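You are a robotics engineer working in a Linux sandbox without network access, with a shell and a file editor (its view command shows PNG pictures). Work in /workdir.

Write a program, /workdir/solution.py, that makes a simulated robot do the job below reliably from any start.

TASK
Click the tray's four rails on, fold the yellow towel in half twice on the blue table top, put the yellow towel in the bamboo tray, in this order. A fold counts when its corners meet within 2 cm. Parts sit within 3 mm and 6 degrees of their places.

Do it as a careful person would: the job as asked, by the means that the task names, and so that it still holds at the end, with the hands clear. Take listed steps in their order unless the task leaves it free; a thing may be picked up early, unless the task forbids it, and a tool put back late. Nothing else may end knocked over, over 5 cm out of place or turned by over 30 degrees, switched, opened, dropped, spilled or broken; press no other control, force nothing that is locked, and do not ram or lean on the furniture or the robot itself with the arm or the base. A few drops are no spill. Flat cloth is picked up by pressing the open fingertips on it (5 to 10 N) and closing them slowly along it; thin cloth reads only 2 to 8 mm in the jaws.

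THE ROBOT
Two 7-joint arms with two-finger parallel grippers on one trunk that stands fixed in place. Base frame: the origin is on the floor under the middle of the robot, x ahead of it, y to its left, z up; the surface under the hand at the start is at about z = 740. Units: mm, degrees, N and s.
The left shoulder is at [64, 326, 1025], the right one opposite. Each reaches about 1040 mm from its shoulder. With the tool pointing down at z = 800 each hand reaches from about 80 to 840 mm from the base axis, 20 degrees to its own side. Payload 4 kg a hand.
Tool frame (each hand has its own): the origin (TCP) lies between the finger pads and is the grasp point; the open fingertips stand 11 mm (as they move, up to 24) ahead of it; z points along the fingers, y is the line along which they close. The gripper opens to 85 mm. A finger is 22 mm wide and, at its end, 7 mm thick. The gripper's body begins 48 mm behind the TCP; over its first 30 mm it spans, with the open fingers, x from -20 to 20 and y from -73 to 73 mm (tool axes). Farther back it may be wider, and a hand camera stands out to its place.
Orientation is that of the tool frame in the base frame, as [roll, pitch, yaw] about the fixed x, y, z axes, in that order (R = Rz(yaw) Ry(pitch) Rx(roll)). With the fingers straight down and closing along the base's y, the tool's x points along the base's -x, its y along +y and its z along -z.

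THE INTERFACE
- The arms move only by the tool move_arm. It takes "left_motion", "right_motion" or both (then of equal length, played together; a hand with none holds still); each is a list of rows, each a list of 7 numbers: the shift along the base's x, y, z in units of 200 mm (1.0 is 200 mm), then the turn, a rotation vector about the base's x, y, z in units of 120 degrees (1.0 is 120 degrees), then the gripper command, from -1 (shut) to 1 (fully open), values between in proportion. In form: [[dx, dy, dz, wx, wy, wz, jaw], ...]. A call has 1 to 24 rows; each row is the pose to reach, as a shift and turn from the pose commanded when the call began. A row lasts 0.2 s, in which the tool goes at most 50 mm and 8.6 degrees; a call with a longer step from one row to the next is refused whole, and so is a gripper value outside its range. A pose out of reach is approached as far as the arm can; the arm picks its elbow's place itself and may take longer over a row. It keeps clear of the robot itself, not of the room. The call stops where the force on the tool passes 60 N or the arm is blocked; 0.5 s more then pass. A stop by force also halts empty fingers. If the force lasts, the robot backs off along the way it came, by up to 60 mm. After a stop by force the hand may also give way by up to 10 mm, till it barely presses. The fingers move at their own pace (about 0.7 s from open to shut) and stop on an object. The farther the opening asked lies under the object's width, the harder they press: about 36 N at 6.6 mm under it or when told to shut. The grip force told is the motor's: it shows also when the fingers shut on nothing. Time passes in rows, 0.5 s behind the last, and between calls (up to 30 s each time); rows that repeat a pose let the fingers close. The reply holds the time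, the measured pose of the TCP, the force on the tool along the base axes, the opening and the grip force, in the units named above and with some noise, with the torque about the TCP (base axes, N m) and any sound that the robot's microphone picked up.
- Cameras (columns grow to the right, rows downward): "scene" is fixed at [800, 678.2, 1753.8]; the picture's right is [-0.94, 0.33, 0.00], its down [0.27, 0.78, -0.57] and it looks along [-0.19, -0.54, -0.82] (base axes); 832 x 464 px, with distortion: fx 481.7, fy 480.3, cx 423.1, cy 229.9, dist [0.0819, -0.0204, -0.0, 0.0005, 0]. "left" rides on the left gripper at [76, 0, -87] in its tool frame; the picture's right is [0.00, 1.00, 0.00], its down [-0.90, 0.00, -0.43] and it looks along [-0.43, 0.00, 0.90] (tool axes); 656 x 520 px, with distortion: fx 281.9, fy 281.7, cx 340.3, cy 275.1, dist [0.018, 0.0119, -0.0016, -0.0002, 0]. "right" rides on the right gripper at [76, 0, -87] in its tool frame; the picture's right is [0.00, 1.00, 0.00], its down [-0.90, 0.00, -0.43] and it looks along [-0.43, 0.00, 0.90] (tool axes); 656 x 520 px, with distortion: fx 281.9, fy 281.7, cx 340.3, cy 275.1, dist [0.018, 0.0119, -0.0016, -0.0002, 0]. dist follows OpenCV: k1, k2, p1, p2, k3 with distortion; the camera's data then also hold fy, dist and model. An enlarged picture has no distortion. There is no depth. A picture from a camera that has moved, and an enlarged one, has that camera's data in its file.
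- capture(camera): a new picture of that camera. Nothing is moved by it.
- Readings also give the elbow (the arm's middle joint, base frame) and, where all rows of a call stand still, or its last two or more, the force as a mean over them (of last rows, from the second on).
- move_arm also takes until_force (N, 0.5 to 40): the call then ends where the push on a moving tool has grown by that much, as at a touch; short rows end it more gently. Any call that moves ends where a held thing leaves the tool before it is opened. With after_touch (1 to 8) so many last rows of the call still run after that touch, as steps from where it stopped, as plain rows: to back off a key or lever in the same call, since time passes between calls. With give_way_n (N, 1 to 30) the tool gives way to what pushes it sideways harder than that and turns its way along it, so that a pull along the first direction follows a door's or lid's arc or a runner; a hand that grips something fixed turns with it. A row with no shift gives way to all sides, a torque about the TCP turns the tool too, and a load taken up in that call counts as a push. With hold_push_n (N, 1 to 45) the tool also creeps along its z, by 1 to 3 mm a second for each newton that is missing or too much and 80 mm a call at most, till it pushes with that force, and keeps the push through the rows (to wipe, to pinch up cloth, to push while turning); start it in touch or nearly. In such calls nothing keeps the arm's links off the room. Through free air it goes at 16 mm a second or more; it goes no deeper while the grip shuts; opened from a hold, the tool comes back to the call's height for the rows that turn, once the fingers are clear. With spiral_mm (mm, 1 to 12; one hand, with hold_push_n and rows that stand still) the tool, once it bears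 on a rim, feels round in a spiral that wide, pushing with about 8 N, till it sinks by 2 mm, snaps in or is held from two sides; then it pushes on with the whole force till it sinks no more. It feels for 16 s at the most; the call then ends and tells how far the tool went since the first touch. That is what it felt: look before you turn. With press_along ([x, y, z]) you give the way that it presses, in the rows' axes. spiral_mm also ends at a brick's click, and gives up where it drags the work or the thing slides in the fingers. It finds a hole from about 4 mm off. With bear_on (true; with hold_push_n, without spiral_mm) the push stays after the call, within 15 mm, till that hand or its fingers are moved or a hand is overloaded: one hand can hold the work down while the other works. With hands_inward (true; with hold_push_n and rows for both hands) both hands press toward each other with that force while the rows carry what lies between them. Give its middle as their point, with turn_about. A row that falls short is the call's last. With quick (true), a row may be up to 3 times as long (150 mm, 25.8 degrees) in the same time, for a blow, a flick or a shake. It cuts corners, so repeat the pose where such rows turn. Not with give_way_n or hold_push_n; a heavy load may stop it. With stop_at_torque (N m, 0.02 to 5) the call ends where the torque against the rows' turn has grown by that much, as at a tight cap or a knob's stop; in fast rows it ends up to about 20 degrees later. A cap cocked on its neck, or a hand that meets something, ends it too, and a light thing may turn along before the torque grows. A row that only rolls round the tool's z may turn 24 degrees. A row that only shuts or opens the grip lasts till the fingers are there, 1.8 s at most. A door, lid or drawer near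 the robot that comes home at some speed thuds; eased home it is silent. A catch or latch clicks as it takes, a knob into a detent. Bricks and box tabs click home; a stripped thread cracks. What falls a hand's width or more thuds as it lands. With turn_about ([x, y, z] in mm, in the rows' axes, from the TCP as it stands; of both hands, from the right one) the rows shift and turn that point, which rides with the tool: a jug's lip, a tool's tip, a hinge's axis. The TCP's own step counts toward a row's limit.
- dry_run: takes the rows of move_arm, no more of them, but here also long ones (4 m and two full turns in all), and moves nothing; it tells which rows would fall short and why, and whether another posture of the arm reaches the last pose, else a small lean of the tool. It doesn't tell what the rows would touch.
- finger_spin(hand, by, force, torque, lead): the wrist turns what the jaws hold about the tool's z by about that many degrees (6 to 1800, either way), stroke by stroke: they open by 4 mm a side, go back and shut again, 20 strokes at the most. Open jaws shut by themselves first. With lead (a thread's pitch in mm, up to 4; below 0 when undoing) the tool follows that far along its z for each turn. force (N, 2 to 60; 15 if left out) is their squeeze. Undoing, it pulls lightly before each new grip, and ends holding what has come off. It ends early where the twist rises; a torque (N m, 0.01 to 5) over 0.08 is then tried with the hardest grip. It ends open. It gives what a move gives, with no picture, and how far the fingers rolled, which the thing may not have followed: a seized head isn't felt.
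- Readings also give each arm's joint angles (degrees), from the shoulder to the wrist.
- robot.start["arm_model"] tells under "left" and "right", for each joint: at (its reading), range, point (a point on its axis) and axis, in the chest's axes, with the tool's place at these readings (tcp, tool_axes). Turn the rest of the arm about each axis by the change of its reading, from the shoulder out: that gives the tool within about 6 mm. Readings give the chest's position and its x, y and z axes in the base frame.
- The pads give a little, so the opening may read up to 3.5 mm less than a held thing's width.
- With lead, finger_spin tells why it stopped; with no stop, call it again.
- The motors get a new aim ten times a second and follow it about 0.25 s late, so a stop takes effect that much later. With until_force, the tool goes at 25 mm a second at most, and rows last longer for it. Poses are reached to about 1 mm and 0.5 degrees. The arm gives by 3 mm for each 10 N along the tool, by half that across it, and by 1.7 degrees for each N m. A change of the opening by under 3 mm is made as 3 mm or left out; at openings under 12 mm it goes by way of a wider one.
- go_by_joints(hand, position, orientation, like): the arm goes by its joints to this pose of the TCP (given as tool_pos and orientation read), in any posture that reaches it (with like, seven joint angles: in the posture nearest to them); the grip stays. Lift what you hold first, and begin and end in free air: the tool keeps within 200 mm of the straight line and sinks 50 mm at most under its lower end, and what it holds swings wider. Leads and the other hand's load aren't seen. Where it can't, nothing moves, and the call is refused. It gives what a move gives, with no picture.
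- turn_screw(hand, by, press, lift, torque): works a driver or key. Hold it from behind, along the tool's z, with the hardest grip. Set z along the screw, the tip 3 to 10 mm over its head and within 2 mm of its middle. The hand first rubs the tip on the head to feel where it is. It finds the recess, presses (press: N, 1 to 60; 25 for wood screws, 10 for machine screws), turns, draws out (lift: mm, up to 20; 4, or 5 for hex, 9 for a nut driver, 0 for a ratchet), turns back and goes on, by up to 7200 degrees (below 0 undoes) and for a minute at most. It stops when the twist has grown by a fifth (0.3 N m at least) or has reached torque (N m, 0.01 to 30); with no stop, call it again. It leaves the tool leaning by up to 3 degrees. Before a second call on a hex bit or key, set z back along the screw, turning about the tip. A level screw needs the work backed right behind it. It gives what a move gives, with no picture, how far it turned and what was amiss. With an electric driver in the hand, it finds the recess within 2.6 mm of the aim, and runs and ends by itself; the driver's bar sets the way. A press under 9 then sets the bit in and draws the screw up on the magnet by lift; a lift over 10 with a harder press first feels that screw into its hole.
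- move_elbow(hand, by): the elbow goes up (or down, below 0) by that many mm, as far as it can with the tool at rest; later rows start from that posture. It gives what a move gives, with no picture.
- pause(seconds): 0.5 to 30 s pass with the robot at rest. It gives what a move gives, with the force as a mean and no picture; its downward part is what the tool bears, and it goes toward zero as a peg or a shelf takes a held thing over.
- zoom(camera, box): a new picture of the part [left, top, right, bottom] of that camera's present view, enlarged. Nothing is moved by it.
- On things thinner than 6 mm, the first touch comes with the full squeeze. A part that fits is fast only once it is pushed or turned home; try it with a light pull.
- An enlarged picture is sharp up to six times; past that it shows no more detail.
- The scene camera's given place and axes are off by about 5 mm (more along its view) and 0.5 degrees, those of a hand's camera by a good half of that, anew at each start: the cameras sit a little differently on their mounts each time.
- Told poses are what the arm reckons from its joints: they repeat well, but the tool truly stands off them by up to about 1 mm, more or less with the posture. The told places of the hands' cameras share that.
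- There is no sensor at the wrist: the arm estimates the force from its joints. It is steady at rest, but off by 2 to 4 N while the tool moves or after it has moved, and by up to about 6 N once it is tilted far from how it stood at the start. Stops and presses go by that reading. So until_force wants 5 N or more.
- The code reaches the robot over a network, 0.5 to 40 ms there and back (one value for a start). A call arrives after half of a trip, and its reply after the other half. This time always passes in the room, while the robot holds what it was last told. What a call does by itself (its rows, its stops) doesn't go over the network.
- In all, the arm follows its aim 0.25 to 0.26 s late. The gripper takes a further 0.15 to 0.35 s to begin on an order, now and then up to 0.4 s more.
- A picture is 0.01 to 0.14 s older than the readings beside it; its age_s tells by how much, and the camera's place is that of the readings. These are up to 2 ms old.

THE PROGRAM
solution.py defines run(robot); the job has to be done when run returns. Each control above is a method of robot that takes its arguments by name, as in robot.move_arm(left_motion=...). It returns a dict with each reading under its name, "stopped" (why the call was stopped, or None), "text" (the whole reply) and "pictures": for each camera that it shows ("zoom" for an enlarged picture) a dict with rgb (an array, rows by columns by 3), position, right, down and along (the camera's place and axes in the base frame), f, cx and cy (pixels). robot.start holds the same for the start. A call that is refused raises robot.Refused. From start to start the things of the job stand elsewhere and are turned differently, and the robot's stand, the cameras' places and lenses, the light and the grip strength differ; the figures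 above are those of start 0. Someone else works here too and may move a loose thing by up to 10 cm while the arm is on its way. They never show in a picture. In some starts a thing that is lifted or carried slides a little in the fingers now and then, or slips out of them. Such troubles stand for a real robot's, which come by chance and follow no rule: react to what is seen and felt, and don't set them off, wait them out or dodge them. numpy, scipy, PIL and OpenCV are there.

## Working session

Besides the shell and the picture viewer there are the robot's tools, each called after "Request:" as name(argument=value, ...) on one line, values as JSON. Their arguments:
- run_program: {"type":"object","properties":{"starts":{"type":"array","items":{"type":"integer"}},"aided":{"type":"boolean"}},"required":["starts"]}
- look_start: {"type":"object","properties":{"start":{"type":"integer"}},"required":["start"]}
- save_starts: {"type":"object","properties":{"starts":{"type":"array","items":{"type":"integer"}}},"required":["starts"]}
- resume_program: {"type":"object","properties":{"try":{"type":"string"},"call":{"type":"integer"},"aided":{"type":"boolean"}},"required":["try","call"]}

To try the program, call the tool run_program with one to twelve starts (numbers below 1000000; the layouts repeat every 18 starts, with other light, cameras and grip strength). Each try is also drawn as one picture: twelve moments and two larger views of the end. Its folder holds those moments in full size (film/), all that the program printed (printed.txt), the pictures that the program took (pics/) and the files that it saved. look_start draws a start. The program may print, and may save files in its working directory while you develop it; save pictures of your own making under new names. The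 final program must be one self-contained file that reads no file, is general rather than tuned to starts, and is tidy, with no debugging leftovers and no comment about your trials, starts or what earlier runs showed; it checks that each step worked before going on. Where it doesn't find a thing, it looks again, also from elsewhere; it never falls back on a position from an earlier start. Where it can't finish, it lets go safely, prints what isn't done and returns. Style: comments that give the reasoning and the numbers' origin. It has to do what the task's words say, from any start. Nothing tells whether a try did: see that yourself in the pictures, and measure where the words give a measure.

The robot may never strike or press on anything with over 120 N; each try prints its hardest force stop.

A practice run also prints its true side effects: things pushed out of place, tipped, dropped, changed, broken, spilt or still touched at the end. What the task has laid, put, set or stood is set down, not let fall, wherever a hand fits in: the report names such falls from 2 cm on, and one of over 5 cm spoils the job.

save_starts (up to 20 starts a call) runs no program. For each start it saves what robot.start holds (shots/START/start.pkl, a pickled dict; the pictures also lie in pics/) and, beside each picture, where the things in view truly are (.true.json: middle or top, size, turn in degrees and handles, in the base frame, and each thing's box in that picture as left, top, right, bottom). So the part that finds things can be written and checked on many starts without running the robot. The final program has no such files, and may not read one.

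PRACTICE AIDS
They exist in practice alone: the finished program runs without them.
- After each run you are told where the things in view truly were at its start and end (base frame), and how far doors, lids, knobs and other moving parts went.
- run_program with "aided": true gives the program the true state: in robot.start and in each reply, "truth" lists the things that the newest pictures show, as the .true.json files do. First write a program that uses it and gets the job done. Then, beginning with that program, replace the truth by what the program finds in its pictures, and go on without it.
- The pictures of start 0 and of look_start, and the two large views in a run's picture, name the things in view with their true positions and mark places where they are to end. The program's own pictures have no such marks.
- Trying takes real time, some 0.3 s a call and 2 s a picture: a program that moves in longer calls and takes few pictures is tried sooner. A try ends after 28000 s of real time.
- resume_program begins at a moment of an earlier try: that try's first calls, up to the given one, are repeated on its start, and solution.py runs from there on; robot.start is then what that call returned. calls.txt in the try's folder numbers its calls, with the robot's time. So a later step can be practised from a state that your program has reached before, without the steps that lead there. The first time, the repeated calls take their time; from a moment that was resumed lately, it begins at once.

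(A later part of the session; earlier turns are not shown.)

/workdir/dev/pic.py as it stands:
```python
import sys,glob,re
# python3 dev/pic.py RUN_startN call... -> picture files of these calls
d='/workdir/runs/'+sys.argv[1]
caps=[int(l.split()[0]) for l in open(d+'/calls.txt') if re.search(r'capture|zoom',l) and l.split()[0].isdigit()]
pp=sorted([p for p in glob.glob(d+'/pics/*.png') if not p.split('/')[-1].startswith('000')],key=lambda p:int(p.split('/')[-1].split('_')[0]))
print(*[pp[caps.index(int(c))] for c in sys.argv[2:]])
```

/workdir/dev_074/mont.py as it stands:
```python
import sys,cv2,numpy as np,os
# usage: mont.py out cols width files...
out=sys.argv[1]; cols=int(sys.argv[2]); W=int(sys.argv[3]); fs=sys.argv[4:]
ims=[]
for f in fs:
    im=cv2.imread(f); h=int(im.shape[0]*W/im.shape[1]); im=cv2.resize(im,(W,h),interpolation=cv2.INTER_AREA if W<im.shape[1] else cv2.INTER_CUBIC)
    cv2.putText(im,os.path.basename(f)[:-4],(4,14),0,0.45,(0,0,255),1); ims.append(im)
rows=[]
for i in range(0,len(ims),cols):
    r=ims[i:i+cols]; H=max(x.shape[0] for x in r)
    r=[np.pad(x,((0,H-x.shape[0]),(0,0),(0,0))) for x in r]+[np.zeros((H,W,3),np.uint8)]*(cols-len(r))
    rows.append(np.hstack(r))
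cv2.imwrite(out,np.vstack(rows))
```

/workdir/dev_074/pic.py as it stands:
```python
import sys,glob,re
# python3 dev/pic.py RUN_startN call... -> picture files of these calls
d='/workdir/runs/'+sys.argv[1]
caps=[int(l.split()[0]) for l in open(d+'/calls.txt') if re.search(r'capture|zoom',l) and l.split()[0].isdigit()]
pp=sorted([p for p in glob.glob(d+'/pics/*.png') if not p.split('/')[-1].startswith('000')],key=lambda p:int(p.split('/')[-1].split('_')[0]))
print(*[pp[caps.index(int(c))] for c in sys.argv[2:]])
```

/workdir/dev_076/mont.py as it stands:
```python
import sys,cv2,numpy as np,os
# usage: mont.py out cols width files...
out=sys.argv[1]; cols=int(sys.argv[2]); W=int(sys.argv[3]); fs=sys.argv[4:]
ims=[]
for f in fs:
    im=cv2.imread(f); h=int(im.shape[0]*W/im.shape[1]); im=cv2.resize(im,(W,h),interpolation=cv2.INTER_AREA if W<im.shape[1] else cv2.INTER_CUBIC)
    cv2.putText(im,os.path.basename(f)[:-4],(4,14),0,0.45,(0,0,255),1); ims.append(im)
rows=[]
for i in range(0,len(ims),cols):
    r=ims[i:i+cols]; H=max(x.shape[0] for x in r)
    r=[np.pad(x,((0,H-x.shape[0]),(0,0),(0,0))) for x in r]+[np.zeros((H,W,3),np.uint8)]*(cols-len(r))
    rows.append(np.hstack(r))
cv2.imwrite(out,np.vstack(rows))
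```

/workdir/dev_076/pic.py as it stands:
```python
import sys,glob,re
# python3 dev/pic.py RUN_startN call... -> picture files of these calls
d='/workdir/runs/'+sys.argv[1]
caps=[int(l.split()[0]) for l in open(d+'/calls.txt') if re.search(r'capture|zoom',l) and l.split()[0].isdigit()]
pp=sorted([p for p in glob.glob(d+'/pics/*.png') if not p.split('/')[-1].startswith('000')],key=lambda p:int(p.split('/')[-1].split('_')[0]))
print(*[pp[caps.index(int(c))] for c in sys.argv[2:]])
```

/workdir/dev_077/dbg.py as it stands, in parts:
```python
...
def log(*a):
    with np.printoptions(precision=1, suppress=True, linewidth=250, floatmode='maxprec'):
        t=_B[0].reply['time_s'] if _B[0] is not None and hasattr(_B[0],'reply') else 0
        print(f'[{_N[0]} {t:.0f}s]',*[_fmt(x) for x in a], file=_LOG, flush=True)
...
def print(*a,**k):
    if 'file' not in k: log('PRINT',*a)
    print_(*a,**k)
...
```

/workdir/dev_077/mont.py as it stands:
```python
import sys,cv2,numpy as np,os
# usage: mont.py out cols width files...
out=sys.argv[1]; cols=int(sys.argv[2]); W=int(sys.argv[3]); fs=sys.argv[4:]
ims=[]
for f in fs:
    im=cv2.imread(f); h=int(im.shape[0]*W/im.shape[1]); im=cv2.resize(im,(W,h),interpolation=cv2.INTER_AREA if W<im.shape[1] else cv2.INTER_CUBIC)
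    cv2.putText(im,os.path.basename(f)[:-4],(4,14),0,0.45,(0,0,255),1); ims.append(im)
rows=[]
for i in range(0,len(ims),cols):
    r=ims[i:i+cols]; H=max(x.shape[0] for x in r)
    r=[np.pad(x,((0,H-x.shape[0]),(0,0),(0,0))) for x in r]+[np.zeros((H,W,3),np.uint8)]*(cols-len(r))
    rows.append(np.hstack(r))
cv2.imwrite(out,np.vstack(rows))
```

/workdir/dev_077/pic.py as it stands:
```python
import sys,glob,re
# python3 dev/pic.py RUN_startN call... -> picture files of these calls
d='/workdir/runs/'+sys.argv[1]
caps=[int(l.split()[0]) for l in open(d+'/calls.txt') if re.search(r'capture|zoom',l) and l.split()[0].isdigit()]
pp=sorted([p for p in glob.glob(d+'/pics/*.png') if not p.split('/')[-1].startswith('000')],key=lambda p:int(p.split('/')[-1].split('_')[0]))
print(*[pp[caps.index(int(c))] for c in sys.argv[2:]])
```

View /workdir/pics/m.png

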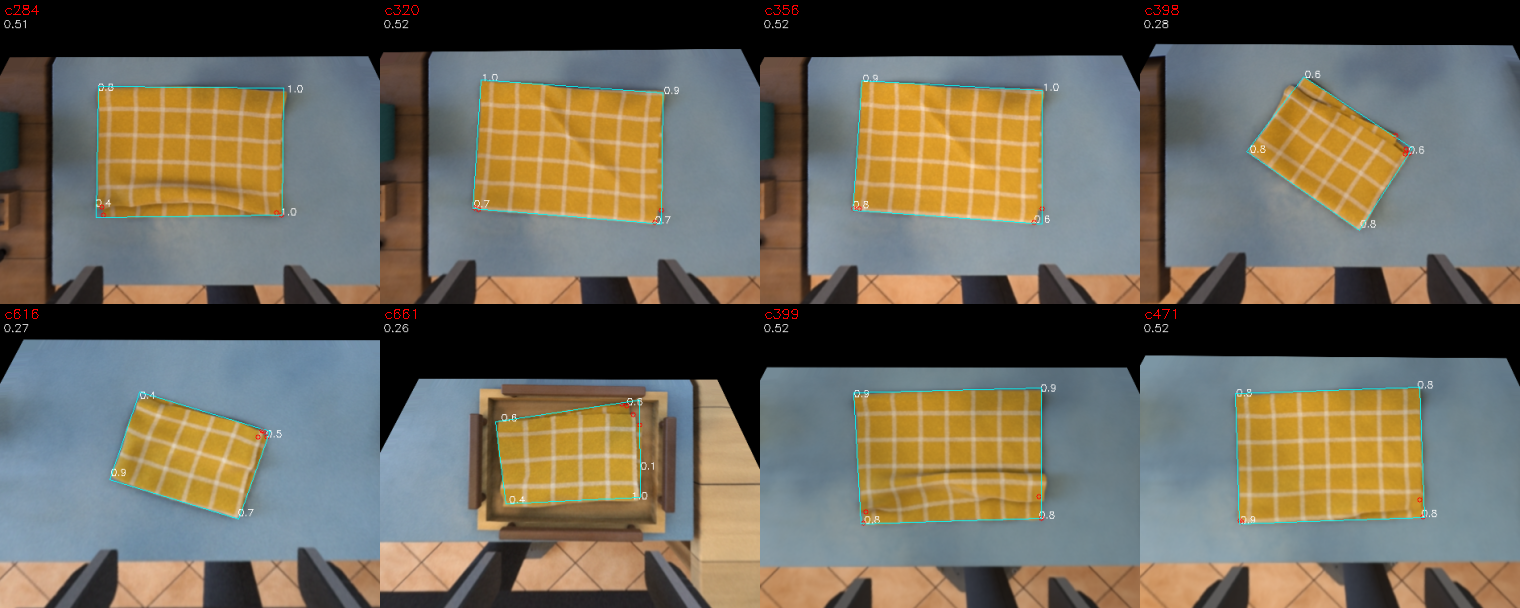

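```bash
cd /workdir; cat > dev/an11.py <<'E'
# fold 1 release
import re,sys,glob,json,numpy as np
C=lambda l:np.array(json.loads(re.search(r'\[\[.*?\]\]',l).group(0)),float)
S=lambda v:'('+' '.join('%3d'%x for x in np.round(v))+')'
for run in sys.argv[1:]:
 for d in sorted(glob.glob(f'/workdir/runs/{run}_*')):
    L=open(d+'/log.txt').read().split('\n'); last={}
    for i,l in enumerate(L):
        if 'tips' in l: last[l.split(']')[1].split('[')[0].strip()]=l
        if 'TRIAL (' in l: held=C(L[i+1])[:,2]; tr=l.split('TRIAL')[1].replace('crease','')
        if 'FOLD1' in l:
            c=C(L[i-1]); o=np.argsort(c[:,1]); order=[*sorted(o[:2],key=lambda k:held[k]),*sorted(o[2:],key=lambda k:held[k])]
            out=d[-12:].replace('_start','.')
            for name,k,b,h in(('R',1,0,1),('L',3,2,0)):
                out+=' '+name
                for tag in('at C','open'):
                    c=C(last[tag])[order]; t=C(last[tag].split('tips')[1])
                    out+=S(c[k]-t[h]) if tag=='at C' else 'tip'+S((t[h]-c[b])[:2])+'>'+S(c[k]-c[b])
                    if tag=='at C': out+=' w'+last['pinched'].split(' w ')[1].split()[h]+'/'+last[tag].split(' w ')[1].split()[h]
            print(out,tr[:13],'top',last['open'].split('top')[1])
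E
python3 dev/an11.py 073 074 076 077 084; grep -n "set_down({" dev_07*/foldwork.py | grep -v "right\": [0-9]}"; grep -n "fold.shift = {h: [0-9]" dev_07*/foldwork.py
```

```text
073.131 R( -1 -21  -1) w5.20/2.30tip( 22  24)>(-11  12  -5) L( -1  18   0) w2.90/2.30tip( 25 -15)>( 12   6   0)  (0.90 0.00)  top  19
073.136 R(  1 -17  13) w4.10/2.90tip( 23  25)>( -2  12  14) L( -1  13   0) w2.30/2.30tip( 28 -11)>( 15   3   1)  (0.87 -5.00) top  18
073.137 R(  0  -9  14) w7.40/2.70tip( 24  26)>(  0  14   7) L(  1  13   6) w2.30/2.30tip( 28  -9)>( 14   7   2)  (0.83 5.50)  top  18
073.138 R(  0 -18   8) w5.90/2.30tip( 22  26)>(  5   3   5) L(  0  15  21) w2.30/2.30tip( 34 -16)>(  7  -2  12)  (0.87 -7.50) top  15
074.144 R( -1 -15  -1) w8.10/2.50tip( 35  21)>( 16   8   1) L(  0  19   1) w6.50/2.50tip( 31 -21)>( 11  -7   2)  (0.90 -6.00) top  30
074.145 R( -1 -21   0) w6.00/2.40tip( 36  18)>(  8  -2   1) L( -1  13   1) w2.80/2.40tip( 29 -18)>(  5  -8   0)  (0.88 -6.50) top  16
074.146 R( -1 -12  -4) w8.40/3.60tip( 34  16)>(  9 -10   1) L( -1   2   3) w2.50/2.50tip( 34 -18)>( 12 -16   5)  (0.88 0.00)  top  22
074.151 R(  0 -21   0) w6.30/2.20tip( 35  18)>(  9  -3   1) L(  0  15   2) w7.00/2.20tip( 31 -18)>(  8  -2   1)  (0.91 -5.00) top  16
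074.153 R(  1  -7  17) w2.80/2.40tip( 35  18)>( 17  -2  11) L(  0  13   1) w3.20/2.80tip( 40 -18)>( 23 -12  -8)  (0.75 -30.0) top  33
074.155 R(  0 -10  16) w2.80/2.80tip( 36  17)>( 20  -4   8) L( -1  16   1) w6.30/2.40tip( 34 -19)>(  3  -8   2)  (0.88 0.00)  top  18
074.157 R( -1 -19   2) w8.40/2.40tip( 36  17)>( 13   5   1) L( -1  12   1) w7.60/2.40tip( 32 -16)>( 11 -10   1)  (0.89 -5.00) top  32
074.159 R(  0 -19   2) w6.70/2.20tip( 36  19)>(  2   3   2) L(  0  15   1) w3.70/3.00tip( 32 -15)>( 12   4   1)  (0.89 -4.00) top  13
074.160 R(  0 -19   1) w2.40/2.40tip( 38  18)>(  1  12   1) L( -1  16   2) w6.80/2.40tip( 32 -17)>( 13  -3   2)  (0.88 0.00)  top  19
076.163 R(  0 -18  -1) w7.10/2.40tip( 37  28)>(  9  16   2) L( -2  16   0) w6.80/2.40tip( 37 -10)>( 19   6  -1)  (0.88 0.00)  top  28
076.164 R(-12 -10 -11) w2.20/2.20tip( 38  22)>( 23   4  -1) L(  0  16   0) w7.20/2.50tip( 34 -11)>( 23   8   1)  (0.87 -2.50) top  29
076.165 R( -1 -13  -3) w6.70/1.90tip( 34  24)>( 26   7  -1) L(  0  14   0) w7.00/2.20tip( 34 -17)>( 31   0   3)  (0.96 -4.00) top  18
076.166 R( -2 -12  -1) w3.10/3.10tip( 38  24)>( -5   5   0) L( -1 -10  -1) w2.50/2.50tip( 39 -13)>( 51 -10  12)  (0.84 -5.00) top  31
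076.167 R(-12  -6 -13) w3.20/3.20tip( 36  22)>( 37  10  -5) L(  0  18   1) w3.50/2.90tip( 32 -12)>( 18   7   0)  (0.88 0.00)  top  30
076.168 R( -1 -21  -1) w6.80/2.30tip( 38  22)>(  8   5   2) L(  0  13   1) w5.90/2.30tip( 34 -12)>( 12   2   1)  (0.88 0.00)  top  16
076.169 R( -1 -17  -1) w7.20/2.40tip( 38  24)>( 11   8   1) L( -1  17   0) w6.80/2.40tip( 30 -15)>( 16   4  -4)  (0.92 -4.50) top  24
076.170 R(  0 -19   2) w6.50/2.50tip( 38  20)>( 14  10   2) L(  0  16   1) w6.80/2.50tip( 33 -12)>( 21  -2   2)  (0.88 0.00)  top  29
076.172 R(  0  -1  19) w6.40/2.40tip( 34  25)>(  5  16  14) L(  0  13   1) w2.40/2.40tip( 31 -13)>( 10  -6   2)  (0.88 0.00)  top  22
076.173 R(  0  -9  20) w2.70/2.70tip( 40  24)>( 34  13  27) L(  0  14   5) w2.30/2.30tip( 35 -13)>(  6   0   3)  (0.83 -1.00) top  31
076.174 R(  0 -21  15) w2.70/2.70tip( 35  24)>( 56   3   0) L(  0  15  20) w2.40/2.40tip( 31 -15)>(  7   2   7)  (0.90 -5.00) top  43
076.174 R(  0 -21  15) w2.70/2.70tip( 35  24)>( 56   3   0) L(  0  15  20) w2.40/2.40tip( 31 -15)>(  7   2   7)  (0.90 -5.00) top  43
076.174 R(  0 -21  15) w2.70/2.70tip( 35  24)>( 56   3   0) L(  0  15  20) w2.40/2.40tip( 31 -15)>(  7   2   7)  (0.90 -5.00) top  43
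077.175 R( -1 -11  -2) w7.20/2.40tip( 35  17)>( 20   3   1) L( -1  13   1) w7.20/2.40tip( 30 -13)>( 14  -2  -5)  (0.93 -4.00) top  17
077.177 R( -1 -20   0) w6.40/2.50tip( 36  21)>( 17   2   1) L(  0  18   1) w6.40/2.50tip( 30 -16)>( 11  -1   0)  (0.82 -20.0) top  18
077.178 R( -2 -16  20) w9.90/9.90tip( 37  25)>( 12   9   5) L( -1  17   2) w6.10/2.40tip( 33 -16)>( 16  -1   4)  (0.90 -2.00) top  17
077.179 R(  0 -17  -1) w7.00/2.20tip( 35  19)>(  9   7   1) L( -1  15   1) w5.90/2.20tip( 32 -13)>( 15   0  -1)  (0.88 0.00)  top  27
077.181 R( -1 -21   0) w6.40/2.30tip( 38  23)>( 40   3   2) L(  0  16   0) w2.30/2.30tip( 28 -14)>( 12   2  -2)  (0.93 -12.0) top  25
077.182 R( -1 -20   0) w2.50/2.50tip( 36  19)>(  2  -3   1) L(  0  13   1) w2.80/2.80tip( 38 -13)>( 12   6   2)  (0.89 -6.00) top  17
077.183 R( -2 -18   1) w5.30/2.50tip( 37  19)>( 21   6   0) L(  0   6   7) w2.80/2.80tip( 32 -14)>( 12  -2   2)  (0.91 -1.50) top  31
077.185 R(  0 -20   3) w6.50/2.30tip( 34  24)>( 18  10  -4) L(  0  13   0) w2.30/2.30tip( 33 -16)>( 13  -8   2)  (0.93 -1.00) top  33
077.188 R( -2 -21   1) w6.60/2.40tip( 37  20)>(  8   0   2) L(  0  12  -1) w7.70/2.40tip( 32 -12)>( 16   1  -3)  (0.91 -5.00) top  15
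077.190 R( -1 -19   2) w6.80/2.30tip( 37  22)>(  4   3   2) L(  0  18   1) w6.50/2.30tip( 33 -18)>(  8   1   1)  (0.91 -1.50) top  17
084.191 R( -1 -20   1) w7.60/2.90tip( 38  21)>( 10   9   4) L( -1   3  -4) w7.60/2.00tip( 34 -16)>( 23 -11   2)  (0.82 3.00)  top  25
084.192 R(  0 -25  11) w2.40/2.40tip( 37  24)>(  6  10   8) L(  1  10  18) w4.00/2.90tip( 33 -20)>( 15  -2  16)  (0.89 -3.00) top  18
084.193 R( -1 -19   0) w6.40/2.40tip( 38  20)>( 15   0   1) L( -1   9   1) w7.20/2.40tip( 33 -15)>( 13  -6   0)  (0.89 -2.00) top  24
084.194 R( -1 -19   0) w2.20/2.20tip( 35  21)>( 37   4   2) L(  0  18   5) w2.20/2.20tip( 34 -12)>( 20  -4   5)  (0.88 -4.50) top  27
084.195 R(  0 -21   1) w2.40/2.40tip( 37  24)>(  9   6   1) L( -1  16   3) w2.40/2.40tip( 32 -14)>( 14   3   0)  (0.90 -6.00) top  18
084.196 R( -5 -23 -18) w2.90/2.90tip( 41  22)>( 15  -3   1) L(  0  14   2) w3.20/2.90tip( 32 -18)>( 15  -2   3)  (0.87 -1.00) top  20
084.197 R( -2 -21   1) w6.70/2.50tip( 38  23)>(  7   2   2) L(  0  16   2) w4.50/2.50tip( 32 -16)>( 15   1   1)  (0.91 -4.00) top  15
084.198 R(  0 -20   1) w2.40/2.40tip( 36  22)>(  3   2   2) L( -1  14   1) w3.10/2.70tip( 34 -15)>( 13   1   1)  (0.91 -2.00) top  15
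084.199 R( -1 -20   0) w5.10/2.40tip( 36  23)>(  5   4   2) L( -1  16   3) w3.30/2.70tip( 34 -15)>( 11   2   1)  (0.90 -5.50) top  14
084.200 R(  0 -19   0) w2.40/2.40tip( 37  24)>( 38   9  -2) L(  0  17  19) w2.40/2.40tip( 33 -15)>( 11   5   5)  (0.87 6.50)  top  32
084.201 R( -1 -19   0) w6.80/2.30tip( 36  20)>(  3   9   2) L(  0  16   2) w4.00/2.90tip( 32 -12)>( 14   3   1)  (0.91 4.00)  top  26
084.202 R( -2 -18   0) w6.40/2.40tip( 37  20)>( 42   3  -1) L(  0  18   1) w6.40/2.40tip( 34 -17)>( 14   1   1)  (0.89 2.00)  top  33
dev_071/foldwork.py:225:    down = fold.set_down({h: P['short1'] for h in HANDS}, {h: P['z1'] for h in HANDS})
dev_071/foldwork.py:248:    release(bench, holds, fold.set_down({"left": 0, "right": P['short2']}, {"left": 10, "right": 14}), -ahead)
dev_073/foldwork.py:240:    release(bench, holds, fold.set_down({"left": 0, "right": P['short2']}, {"left": 10, "right": 14}), -ahead)
dev_074/foldwork.py:242:    release(bench, holds, fold.set_down({"left": 0, "right": P['short2']}, {"left": 10, "right": 14}), -ahead)
dev_076/foldwork.py:244:    release(bench, holds, fold.set_down({"left": 16, "right": 21}, {h: 35 for h in HANDS}), -ahead)
dev_077/foldwork.py:253:    release(bench, holds, fold.set_down({"left": 16, "right": 21}, {h: 35 for h in HANDS}), -ahead)
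dev_071/foldwork.py:212:            fold.shift = {h: 0.0 for h in HANDS}
dev_073/foldwork.py:208:            fold.shift = {h: 0.0 for h in HANDS}
dev_074/foldwork.py:210:            fold.shift = {h: 0.0 for h in HANDS}
dev_076/foldwork.py:231:            fold.shift = {h: 0.0 for h in HANDS}
dev_076/foldwork.py:243:    fold.shift = {h: 6.0 for h in HANDS}
dev_077/foldwork.py:240:            fold.shift = {h: 0.0 for h in HANDS}
dev_077/foldwork.py:252:    fold.shift = {h: 4.0 for h in HANDS}
```

```bash
cd /workdir; cat > dev/an12.py <<'E'
# fold 2: lower corners hanging and laid
import re,sys,glob,json,numpy as np
C=lambda l:np.array(json.loads(re.search(r'\[\[.*?\]\]',l).group(0)),float)
fr=lambda a:np.array([[np.cos(np.radians(a)),np.sin(np.radians(a)),0],[-np.sin(np.radians(a)),np.cos(np.radians(a)),0],[0,0,1]])
S=lambda v:'('+' '.join('%3d'%x for x in np.round(v))+')'
for run in sys.argv[1:]:
  for d in sorted(glob.glob(f'/workdir/runs/{run}_*')):
    L=open(d+'/log.txt').read().split('\n'); order=None; last={}; n=0
    for i,l in enumerate(L):
        if 'TRIAL (' in l: held=C(L[i+1])[:,2]
        if 'FOLD1' in l:
            c=C(L[i-1]); o=np.argsort(c[:,1]); order=[*sorted(o[:2],key=lambda k:held[k]),*sorted(o[2:],key=lambda k:held[k])]
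        if 'tips' in l: last[l.split(']')[1].split('[')[0].strip()]=l; n=0 if 'carried' in l else n
        if 'corners (' in l: n+=1
        if 'TRIAL 0.9' in l and order:
            out=d[-12:].replace('_start','.')
            c=C(last['scooped'])[order]; out+=' before P2t'+S((c[3]-c[2])[:2])+' P1t'+S((c[1]-c[0]))
            c=C(last['carried'])[order]; t=C(last['carried'].split('tips')[1]); out+=' hang P2t'+S((c[3]-c[2])@fr(65).T)+' P2b-tip'+S((c[2]-t[1])@fr(65).T)+' P1t'+S((c[1]-t[1])@fr(65).T)+last['carried'].split(' w ')[1].split('tips')[0]
            c=C(L[i+1])[order]; out+=' laid P2t'+S((c[3]-c[2])@fr(65).T)+' z%d'%c[2][2]
            print(out,n)
E
python3 dev/an12.py 074 077 084
```

```text
074.144 before P2t(  4  -1) P1t(  7   1   5) hang P2t(  0  18   2) P2b-tip(-20 -29 -273) P1t(-32  -4  30)3.70 2.50  laid P2t(  0  16   0) z1 1
074.145 before P2t(  2  -5) P1t( 13  -7   7) hang P2t(  0  11   8) P2b-tip(-27  -7 -278) P1t(-23  -5  38)2.40 2.40  laid P2t( -2  22   0) z1 1
074.151 before P2t(  4  -2) P1t(  4   0   9) hang P2t(-57 -36  13) P2b-tip( 81  41 -316) P1t(-27  -1  -5)3.70 1.50  laid P2t(-51  53   5) z1 1
074.155 before P2t( -8  -7) P1t( 15 -10  10) hang P2t(-15   7  10) P2b-tip(-34 -20 -274) P1t(-21  -5  37)5.60 2.40  laid P2t( -6  16   0) z2 1
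074.157 before P2t(  3  -1) P1t(  6 -33  20) hang P2t(-44  19  40) P2b-tip( 18 -18 -307) P1t(-29  -7  37)3.20 2.40  laid P2t(-35  62   6) z1 1
074.159 before P2t(  7   3) P1t(  7  -1   4) hang P2t( 15  10  -1) P2b-tip(-34  15 -275) P1t(-32  -5  32)4.10 2.20  laid P2t(  0  14   0) z1 1
074.160 before P2t( 12   1) P1t(  3  -1   6) hang P2t( 10  48  -3) P2b-tip(-26 -54 -273) P1t(-32   0  28)4.40 2.40  laid P2t(  8   9  -2) z3 1
077.175 before P2t(  3   1) P1t(  7  -5   6) hang P2t( -2   5   7) P2b-tip(-17  -7 -287) P1t(-26  -4  29)3.10 2.40  laid P2t(  0  11  -1) z2 1
077.177 before P2t( 11   4) P1t( 12  18   4) hang P2t(  1   2  -1) P2b-tip(-20  -9 -305) P1t(  1   0  -6)2.00 2.00  laid P2t(  3   8  -1) z2 1
077.178 before P2t( 10   2) P1t(  7   1   2) hang P2t(-23  40  -3) P2b-tip(-14 -46 -275) P1t(-28  -1  25)4.50 2.40  laid P2t(  3  12   0) z1 2
077.179 before P2t(  5   2) P1t(  8  12   5) hang P2t(  4   4  15) P2b-tip(-22  16 -294) P1t(-29  -8  -5)3.00 2.20  laid P2t(-13  42   6) z1 1
077.181 before P2t(  2  -2) P1t( 17  -2   8) hang P2t( 13  22   4) P2b-tip(-43   1 -280) P1t(-18  -4  30)4.80 2.30  laid P2t(  1  19   0) z1 1
077.182 before P2t(  6   2) P1t(  5  -4   6) hang P2t( 15   4   3) P2b-tip(-41  27 -277) P1t(-28  -4  29)9.20 2.50  laid P2t(  0  18   0) z3 1
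077.183 before P2t(  4   2) P1t( 11 -26  14) hang P2t( 13  28   9) P2b-tip(-46  -9 -289) P1t(-22 -14  17)5.60 2.50  laid P2t( -2  26   2) z1 1
077.185 before P2t(  4  -1) P1t( -8   8  -3) hang P2t( 24  19  -5) P2b-tip(-37 -41 -269) P1t(-31  -3  22)4.30 2.30  laid P2t(  5  11  -1) z2 1
077.188 before P2t(  7   1) P1t( 10  -1   5) hang P2t( 10  16  -2) P2b-tip(-34 -29 -278) P1t(-25  -3  30)3.80 2.40  laid P2t(  3   7  -1) z2 1
077.190 before P2t(  8   4) P1t( -3   0   4) hang P2t(-11  54  -7) P2b-tip(-30 -65 -273) P1t(-35  -3  24)4.20 2.30  laid P2t( -1  14  -1) z2 1
084.191 before P2t(  9   0) P1t(  5  -4   5) hang P2t( 29  19   2) P2b-tip(-29  39 -277) P1t(-31  -5  27)6.50 2.30  laid P2t(  3  12  -2) z3 1
084.192 before P2t( 10   5) P1t( -3   2   1) hang P2t( 15  23  -3) P2b-tip(-42  -7 -275) P1t(-34  -2  26)4.40 2.40  laid P2t(  4   7  -2) z3 1
084.193 before P2t(  3  -2) P1t( 10  -5   4) hang P2t( -5  12   5) P2b-tip(-27 -11 -283) P1t(-24  -5  29)4.00 2.40  laid P2t(  3  13   0) z1 1
084.194 before P2t( -2  -9) P1t(  6  -5  11) hang P2t(  9  52  10) P2b-tip(-39 -25 -278) P1t(-31  -5  29)6.30 2.20  laid P2t( 12  35   0) z1 1
084.195 before P2t( 14   5) P1t( -1   5   0) hang P2t( 16  -4  -3) P2b-tip(-19 -10 -279) P1t(-35  -3  21)4.30 2.40  laid P2t( 16   2   1) z1 1
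084.196 before P2t(  4  -3) P1t( -3  -3   3) hang P2t( 20  21   5) P2b-tip(-28 -10 -282) P1t(-35   1  21)3.20 2.30  laid P2t( -3  23   0) z1 1
084.197 before P2t(  4   2) P1t(  5   1   2) hang P2t( -3   4   0) P2b-tip(-28   7 -280) P1t(-26  -4  25)4.80 2.50  laid P2t(  1  14  -1) z2 1
084.198 before P2t( 11   4) P1t( -1   4   3) hang P2t( -6  23  -1) P2b-tip(-32 -41 -278) P1t(-34  -1  22)8.50 2.40  laid P2t(  2  12  -2) z3 1
084.199 before P2t(  4   4) P1t(  1   2   2) hang P2t(  4   8  -2) P2b-tip(  1 -30 -280) P1t(-33  -2  24)6.00 2.40  laid P2t( 13   7   0) z1 1
084.200 before P2t(  0   6) P1t( -5   3  -4) hang P2t(  2  15  -6) P2b-tip(-38 -16 -276) P1t(-41  -5  15)4.40 2.40  laid P2t( -1   3  -4) z5 1
084.201 before P2t(  0  10) P1t(-25   9  -6) hang P2t(  7  28  -8) P2b-tip(-19   9 -271) P1t(-29  -5  22)4.30 2.30  laid P2t( -9   5   0) z2 1
084.202 before P2t(  3   2) P1t( -2   2   0) hang P2t( 17   1  -3) P2b-tip(-39  -1 -277) P1t(-33  -3  23)6.00 2.40  laid P2t(  0  14  -1) z2 1
```

```bash
cd /workdir; sed -n 612,662p runs/084_start199/calls.txt | grep -n capture | tr '\n' ' '; sed -n 84,100p runs/084_start199/log.txt | cut -c1-220; grep -n "FOLD2\|pinched\|STOWED" runs/077_start175/log.txt | cut -c1-150 | tail -4
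```

```text
2:613 835.1 s capture 5:616 839.8 s capture 8:619 843.8 s capture 18:629 860.8 s capture 21:632 864.9 s capture 25:636 872.3 s capture 26:637 872.4 s capture 30:641 878.4 s capture 32:643 882.4 s capture 43:654 902.2 s capture 45:656 903.5 s capture 47:658 905.9 s capture 50:661 909.7 s capture [608 830s]   at C [[496,-17,60],[494,-17,57],[525,-35,1],[524,-20,1]] (4 66 15 65 68 64) w 4.80 2.40 tips [[527,182,35],[481,17,39]] top 60
[611 833s]   open [[526,-25,36],[524,-26,34],[522,-38,1],[522,-23,2]] (3 35 15 34 38 32) w 44.4 24.3 tips [[576,160,9],[500,6,24]] top 37
[613 835s]   off [[533,-30,5],[531,-32,3],[522,-38,1],[522,-23,1]] (3 11 15 14 14 13) w 44.4 24.3 tips [[575,159,89],[535,-15,73]] top 20
[616 840s] see 0.27 [[533,-30,745],[531,-32,743],[522,-38,741],[522,-23,741]] (3 11 15 14 14 13) 0.26 760
[616 840s] FOLD2 [160.6 234.5 161.3 236.6] [10.4  5.8 11.1 11.1] 10.8 misfit 11.1
[619 844s] > drag_tray [ 450. -290.   90.]
[632 865s] see 0.27 [[533,-30,745],[531,-32,743],[522,-38,741],[522,-23,741]] (3 11 15 14 14 13) 0.26 760
[633 865s]   reset right
[641 878s]   pinched [[537,-28,3],[535,-29,2],[522,-34,2],[522,-20,1]] (2 14 14 17 16 16) w 8.10 7.50 tips [[504,184,2],[451,23,2]] top 34
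[641 878s]    corners ([457.6 226. ] [386.1   9.3])
[643 882s]   carried [[495,-8,97],[492,5,77],[487,-20,107],[487,19,66]] (24 39 57 42 18 18) w 6.30 4.80 tips [[493,180,205],[488,5,200]] top 238
[654 902s]   down [[533,-395,9],[544,-383,21],[515,-408,9],[546,-375,20]] (20 40 47 26 22 8) w 6.30 4.80 tips [[426,-210,20],[423,-379,20]] top 53
[656 904s]   open [[525,-398,9],[541,-387,12],[508,-410,9],[544,-379,11]] (20 40 48 27 21 9) w 50.7 50.1 tips [[402,-209,20],[398,-380,20]] top 35
[658 906s]   off [[525,-398,9],[541,-387,12],[508,-410,9],[544,-379,11]] (20 40 48 27 21 9) w 50.7 50.1 tips [[401,-210,101],[398,-379,101]] top 35
[661 910s] see 0.26 [[525,-398,749],[541,-387,752],[508,-410,749],[544,-379,751]] (20 40 48 27 21 9) 0.25 775
[661 910s] STOWED [253.2 144.8 234.4 170.2] [23.7  6.3 12.2 23.7] [ 453.6 -289.3] [ 449.  -292.6   89.1] gap 0.00
[661 910s] PRINT The rails are on, and the folded towel lies in the tray.
69:[464 610s]   pinched [[434,-32,3],[427,-32,1],[416,286,1],[419,287,3]] (7 318 4 319 319 319) w 8.40 85.2 tips [[619,18,3],[399,-400,255]] top 24
83:[499 656s] FOLD2 [167.8 232.4 159.8 246.2] [20.3  6.9  6.9 20.3] 9.22 misfit 20.3
86:[524 691s]   pinched [[536,-35,6],[535,-35,4],[528,-48,2],[518,-41,1]] (2 15 12 20 16 18) w 8.40 6.80 tips [[535,178,3],[458,24,5]] top 37
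93:[544 720s] STOWED [257.  168.2 227.3 162.9] [26.6 26.6 12.5 24.7] [ 460.8 -296.2] [ 448.8 -294.5   91.2] gap 0.00
```

```bash
cd /workdir; python3 dev/mont.py pics/m.png 3 600 $(python3 dev/pic.py 084_start199 616 637 641 643 654 661)
```

```text
(no output)
```

View /workdir/pics/m.png

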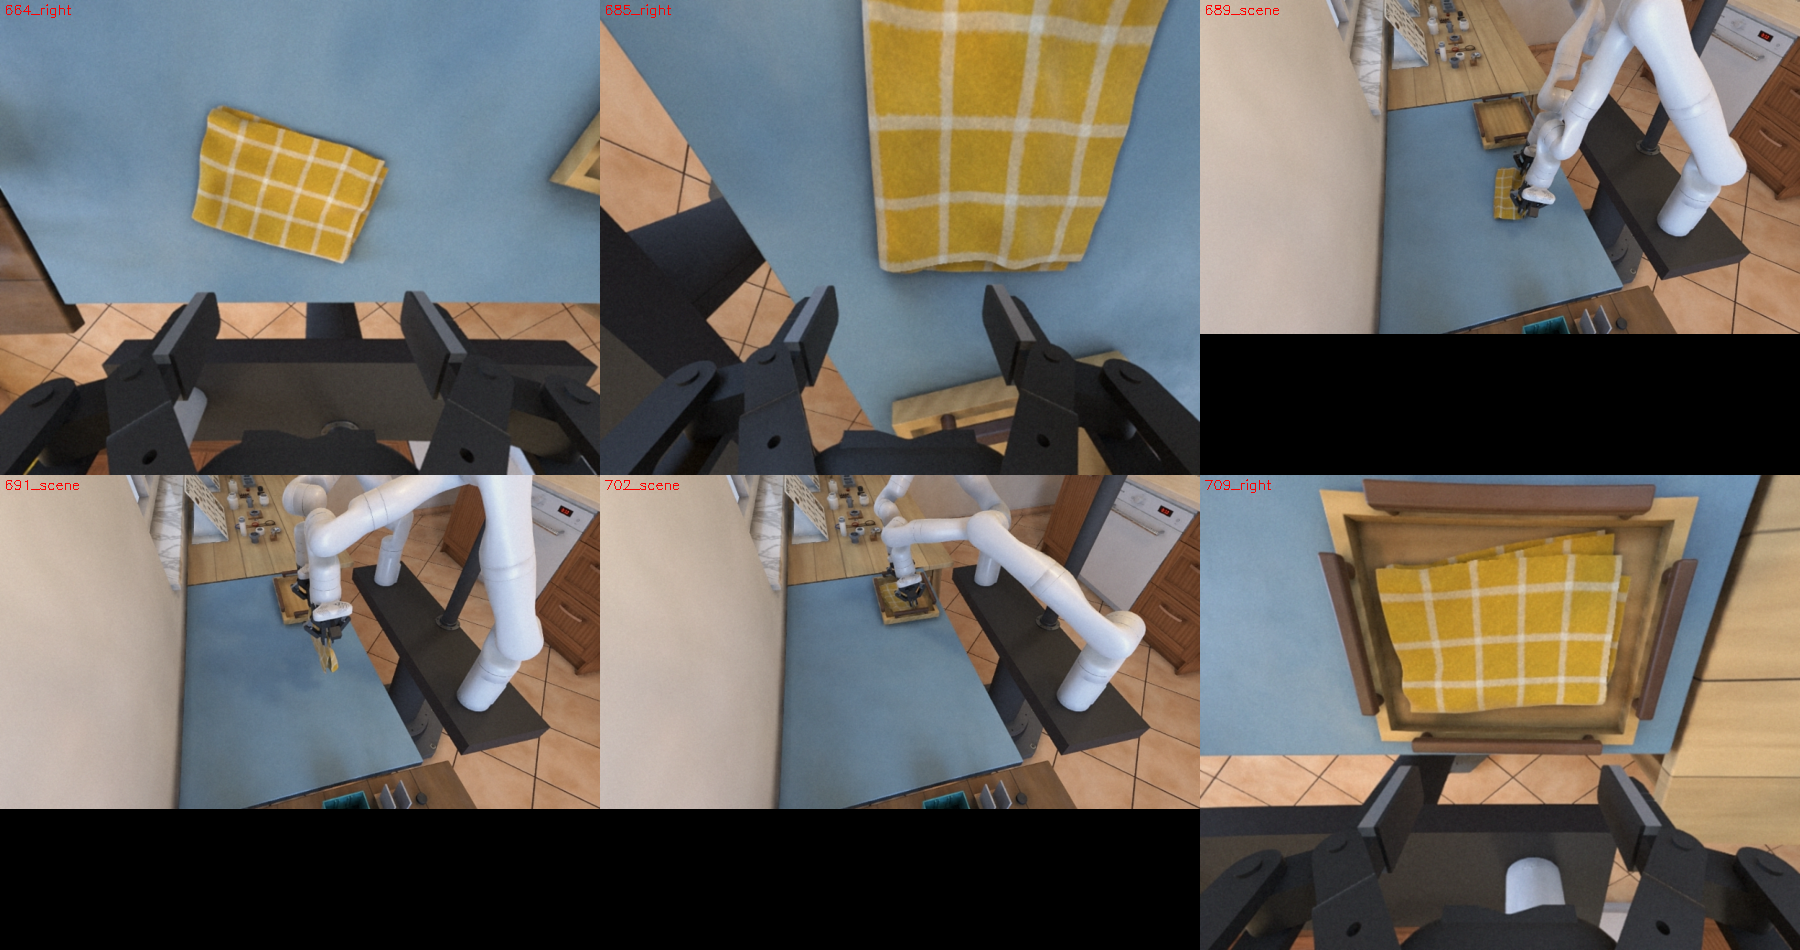

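```bash
cd /workdir; grep -n "lean1\|short1\|'z1'" -r dev*/ runs/*/solution.py 2>/dev/null | grep -v "^dev_07[3-9]" | cut -c1-220 | head -30; ls runs/084_start191 | head -30 | tr '\n' ' '
```

```text
dev/old/towelwork_tent.py:190:P = dict(pd1=42.0, d1=38.0, inset=20.0, margin=12.0, tilt=2.5, zl1=-12.0, zend=10.0, short1=2.0, wopen=40.0, shear=4.0, push=0.0,
dev/old/towelwork_tent.py:330:              {holds['left']: P['short1']}, P['brush'], P['shear'])
dev/old/foldwork_scoop2.py:10:P = dict(short1=2.0, shear=6.0, z1=9.0, taut1=0.87, crease1=228.0, tries=3, tol=4.0, hem=568.0, hold_up=52.0,
dev/old/foldwork_scoop2.py:231:    release(bench, holds, fold.set_down({h: P['short1'] for h in HANDS}, {h: P['z1'] for h in HANDS}), -ahead)
dev_071/foldwork.py:10:P = dict(short1=2.0, shear=8.0, z1=18.0, zl1=0.0, inset=20.0, taut1=0.9, crease1={'left': 227.0, 'right': 226.0}, tries=4, tol=3.0, gain=2.0,
dev_071/foldwork.py:225:    down = fold.set_down({h: P['short1'] for h in HANDS}, {h: P['z1'] for h in HANDS})
dev_071/old/towelwork_tent.py:190:P = dict(pd1=42.0, d1=38.0, inset=20.0, margin=12.0, tilt=2.5, zl1=-12.0, zend=10.0, short1=2.0, wopen=40.0, shear=4.0, push=0.0,
dev_071/old/towelwork_tent.py:330:              {holds['left']: P['short1']}, P['brush'], P['shear'])
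dev_071/old/foldwork_scoop2.py:10:P = dict(short1=2.0, shear=6.0, z1=9.0, taut1=0.87, crease1=228.0, tries=3, tol=4.0, hem=568.0, hold_up=52.0,
dev_071/old/foldwork_scoop2.py:231:    release(bench, holds, fold.set_down({h: P['short1'] for h in HANDS}, {h: P['z1'] for h in HANDS}), -ahead)
dev_071/var.py:2:VARIANTS=[dict(z1=35.,short1=9.),dict(z1=28.,short1=6.,zl1=-30.),dict(z1=48.,short1=15.,zl1=-15.),dict(z1=12.,short1=2.,zl1=-45.)]
runs/062_start71/solution.py:1301:P = dict(pd1=42.0, d1=31.0, inset=20.0, margin=12.0, tilt=2.5, zl1=-12.0, zend=10.0, short1=0.0, wopen=40.0, loop1=8.0, peel1=5.0, shear=4.0,
runs/062_start71/solution.py:1419:              {holds['left']: P['short1']}, P['shear'])
runs/063_start72/solution.py:1301:P = dict(pd1=42.0, d1=38.0, inset=20.0, margin=12.0, tilt=2.5, zl1=-12.0, zend=10.0, short1=2.0, wopen=40.0, shear=4.0, push=0.0,
runs/063_start72/solution.py:1441:              {holds['left']: P['short1']}, P['brush'], P['shear'])
runs/063_start73/solution.py:1301:P = dict(pd1=42.0, d1=38.0, inset=20.0, margin=12.0, tilt=2.5, zl1=-12.0, zend=10.0, short1=2.0, wopen=40.0, shear=4.0, push=0.0,
runs/063_start73/solution.py:1441:              {holds['left']: P['short1']}, P['brush'], P['shear'])
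runs/063_start74/solution.py:1301:P = dict(pd1=42.0, d1=38.0, inset=20.0, margin=12.0, tilt=2.5, zl1=-12.0, zend=10.0, short1=2.0, wopen=40.0, shear=4.0, push=0.0,
runs/063_start74/solution.py:1441:              {holds['left']: P['short1']}, P['brush'], P['shear'])
runs/063_start75/solution.py:1301:P = dict(pd1=42.0, d1=38.0, inset=20.0, margin=12.0, tilt=2.5, zl1=-12.0, zend=10.0, short1=2.0, wopen=40.0, shear=4.0, push=0.0,
runs/063_start75/solution.py:1441:              {holds['left']: P['short1']}, P['brush'], P['shear'])
runs/063_start76/solution.py:1301:P = dict(pd1=42.0, d1=38.0, inset=20.0, margin=12.0, tilt=2.5, zl1=-12.0, zend=10.0, short1=2.0, wopen=40.0, shear=4.0, push=0.0,
runs/063_start76/solution.py:1441:              {holds['left']: P['short1']}, P['brush'], P['shear'])
runs/063_start77/solution.py:1301:P = dict(pd1=42.0, d1=38.0, inset=20.0, margin=12.0, tilt=2.5, zl1=-12.0, zend=10.0, short1=2.0, wopen=40.0, shear=4.0, push=0.0,
runs/063_start77/solution.py:1441:              {holds['left']: P['short1']}, P['brush'], P['shear'])
runs/063_start78/solution.py:1301:P = dict(pd1=42.0, d1=38.0, inset=20.0, margin=12.0, tilt=2.5, zl1=-12.0, zend=10.0, short1=2.0, wopen=40.0, shear=4.0, push=0.0,
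runs/063_start78/solution.py:1441:              {holds['left']: P['short1']}, P['brush'], P['shear'])
runs/063_start79/solution.py:1301:P = dict(pd1=42.0, d1=38.0, inset=20.0, margin=12.0, tilt=2.5, zl1=-12.0, zend=10.0, short1=2.0, wopen=40.0, shear=4.0, push=0.0,
runs/063_start79/solution.py:1441:              {holds['left']: P['short1']}, P['brush'], P['shear'])
runs/063_start80/solution.py:1301:P = dict(pd1=42.0, d1=38.0, inset=20.0, margin=12.0, tilt=2.5, zl1=-12.0, zend=10.0, short1=2.0, wopen=40.0, shear=4.0, push=0.0,
c164.png c178.png c190.png c251.png c287.png c323.png c365.png c381.png c409.png calls.txt film film.png joints.txt log.txt pics printed.txt solution.py state161.pkl state164.pkl state178.pkl state190.pkl state251.pkl state287.pkl state323.pkl state365.pkl state381.pkl state409.pkl 
```

```bash
cd /workdir; for d in runs/072_* runs/073_* runs/071_*; do echo $d $(grep -a -i "variant\|z1" $d/log.txt | head -2 | cut -c1-120); done; python3 dev/an10.py 071 072 073 | cut -c1-60; grep -n "VARIANTS" runs/072_start*/solution.py runs/073_start*/solution.py | cut -c1-260 | awk -F: '!s[$3]++'
```

```text
runs/072_start103
runs/072_start111
runs/072_start112
runs/072_start113
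runs/072_start114
runs/072_start115
runs/072_start116
runs/072_start117
runs/072_start119
runs/072_start120
runs/072_start122
runs/072_start124
runs/073_start129
runs/073_start130
runs/073_start131
runs/073_start132
runs/073_start133
runs/073_start134
runs/073_start135
runs/073_start136
runs/073_start137
runs/073_start138
runs/073_start139
runs/073_start140
runs/071_start100 [180 254s] RAILS DONE 10 {'z1': 48.0, 'short1': 15.0, 'zl1': -15.0}
runs/071_start101 [177 260s] RAILS DONE 11 {'z1': 12.0, 'short1': 2.0, 'zl1': -45.0}
runs/071_start103 [201 266s] RAILS DONE 13 {'z1': 28.0, 'short1': 6.0, 'zl1': -30.0}
runs/071_start104 [180 275s] RAILS DONE 14 {'z1': 48.0, 'short1': 15.0, 'zl1': -15.0}
runs/071_start106 [203 296s] RAILS DONE 16 {'z1': 35.0, 'short1': 9.0}
runs/071_start107 [235 388s] RAILS DONE 17 {'z1': 28.0, 'short1': 6.0, 'zl1': -30.0}
runs/071_start108 [183 271s] RAILS DONE 0 {'z1': 35.0, 'short1': 9.0}
runs/071_start110 [194 273s] RAILS DONE 2 {'z1': 48.0, 'short1': 15.0, 'zl1': -15.0}
runs/071_start96 [198 264s] RAILS DONE 6 {'z1': 48.0, 'short1': 15.0, 'zl1': -15.0}
runs/071_start97 [208 291s] RAILS DONE 7 {'z1': 12.0, 'short1': 2.0, 'zl1': -45.0}
runs/071_start98 [241 323s] RAILS DONE 8 {'z1': 35.0, 'short1': 9.0}
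runs/071_start99 [181 259s] RAILS DONE 9 {'z1': 28.0, 'short1': 6.0, 'zl1': -30.0}
071.100 F1 ( -9  13)( 20  12) | 19 (  8  11)( -2  16)(  8   
071.101 F1 ( 12  13)( 11   4) | 20 ( -1   3)(-13  13)( -3   
071.103
071.104 F1 (  6  11)( 18   1) | 22 (  8  20)(  0  18)( -4  1
071.106 F1 (  2   6)( 14  10) |  8 (  6   5)(  0   7)(  0   
071.107 F1 ( -3  10)( 16   9) | 26 (  7   3)(-13  17)( -2   
071.108 F1 ( -3   5)( 15   7) | 24 ( 13   5)( -7  15)( -1   
071.110 F1 (  1   9)(  5  -2) | 14 (  0  11)( -8  12)( -3   
/071.96 F1 (-10  14)( 19  14) | 22 (  9  13)( -7  21)(  3   
/071.97 F1 ( 38   2)( 18   2) | 28 ( -4  17)( 18  14)( -9   
/071.98 F1 ( -1  11)( 15  11) | 27 (  5  11)( -5  21)(  0   
/071.99 F1 (  3   9)( 11   8) | 17 (  3  12)( -5  14)( -3   
072.103
072.111
072.112 F1 ( 10   6)(  2  -6) | 44 ( -3  33)( 24   0)(  9  2
072.113
072.114
072.115
072.116 F1 ( -7   9)( 11  11) | 14 (  3   9)( -4   8)(  6  -
072.117
072.119 F1 ( 13   7)(  3   1)
072.120 F1 ( 14   5)( 12 -20) | 19 (  4  18)( 16   6)(  4   
072.122
072.124 F1 (  3   9)( 15   4) | 19 (  4  18)( -7  15)( -5   
073.129
073.130
073.131 F1 (-11  12)( 12   6) ir (-28  16)(  5  10) | 31 (  
073.132
073.133
073.134
073.135
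073.136 F1 ( -2  12)( 15   3) ir (-14  12)(  7   3) | 17 (  
073.137 F1 (  0  14)( 14   7) ir ( -6  16)(  3   6) | 27 (  
073.138 F1 (  5   3)(  7  -2) ir ( -2   3)(  4  -1) | 19 (  
073.139
073.140
runs/072_start103/solution.py:1762:VARIANTS=[dict(_S[i%3],iron1=i%2) for i in range(6)]
runs/072_start103/solution.py:1770:        k=layout(robot); v=VARIANTS[k%len(VARIANTS)]; P.update(COMMON); P.update(v)
runs/073_start129/solution.py:1806:VARIANTS=[dict(flat=int(i%3!=2),rl=(-12.,10.,0)[i%3],iron2=i%2,slide_first=int(i>=4)) for i in range(6)]
```

```bash
cd /workdir; cat > /tmp/z.py <<'E'
import cv2,numpy as np,subprocess
rows=[]
for run,calls in(('194',(399,435,471)),('202',None),('200',None)):
    d=f'/workdir/runs/084_start{run}/'
    L=open(d+'log.txt').read().split('\n')
    calls=[int(l[1:].split()[0]) for l in L if 'FOLD1' in l or 'IRON1' in l][:3]
    ims=[]
    for c in calls:
        f=subprocess.check_output(['python3','dev/pic.py','084_start'+run,str(c)]).decode().split()[0]
        im=cv2.imread(f); hsv=cv2.cvtColor(im,cv2.COLOR_BGR2HSV); m=(hsv[...,1]>150)&(abs(hsv[...,0].astype(int)-23)<7); m[330:]=0
        ys,xs=np.nonzero(m); x1=int(np.percentile(xs,99)); y1=int(np.percentile(ys,99.5))
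        ims.append(cv2.resize(im[y1-70:y1+20,x1-110:x1+20],None,fx=4,fy=4,interpolation=cv2.INTER_CUBIC))
    rows.append(np.hstack(ims))
cv2.imwrite('pics/m.png',np.vstack(rows))
E
python3 /tmp/z.py
```

```text
(no output)
```

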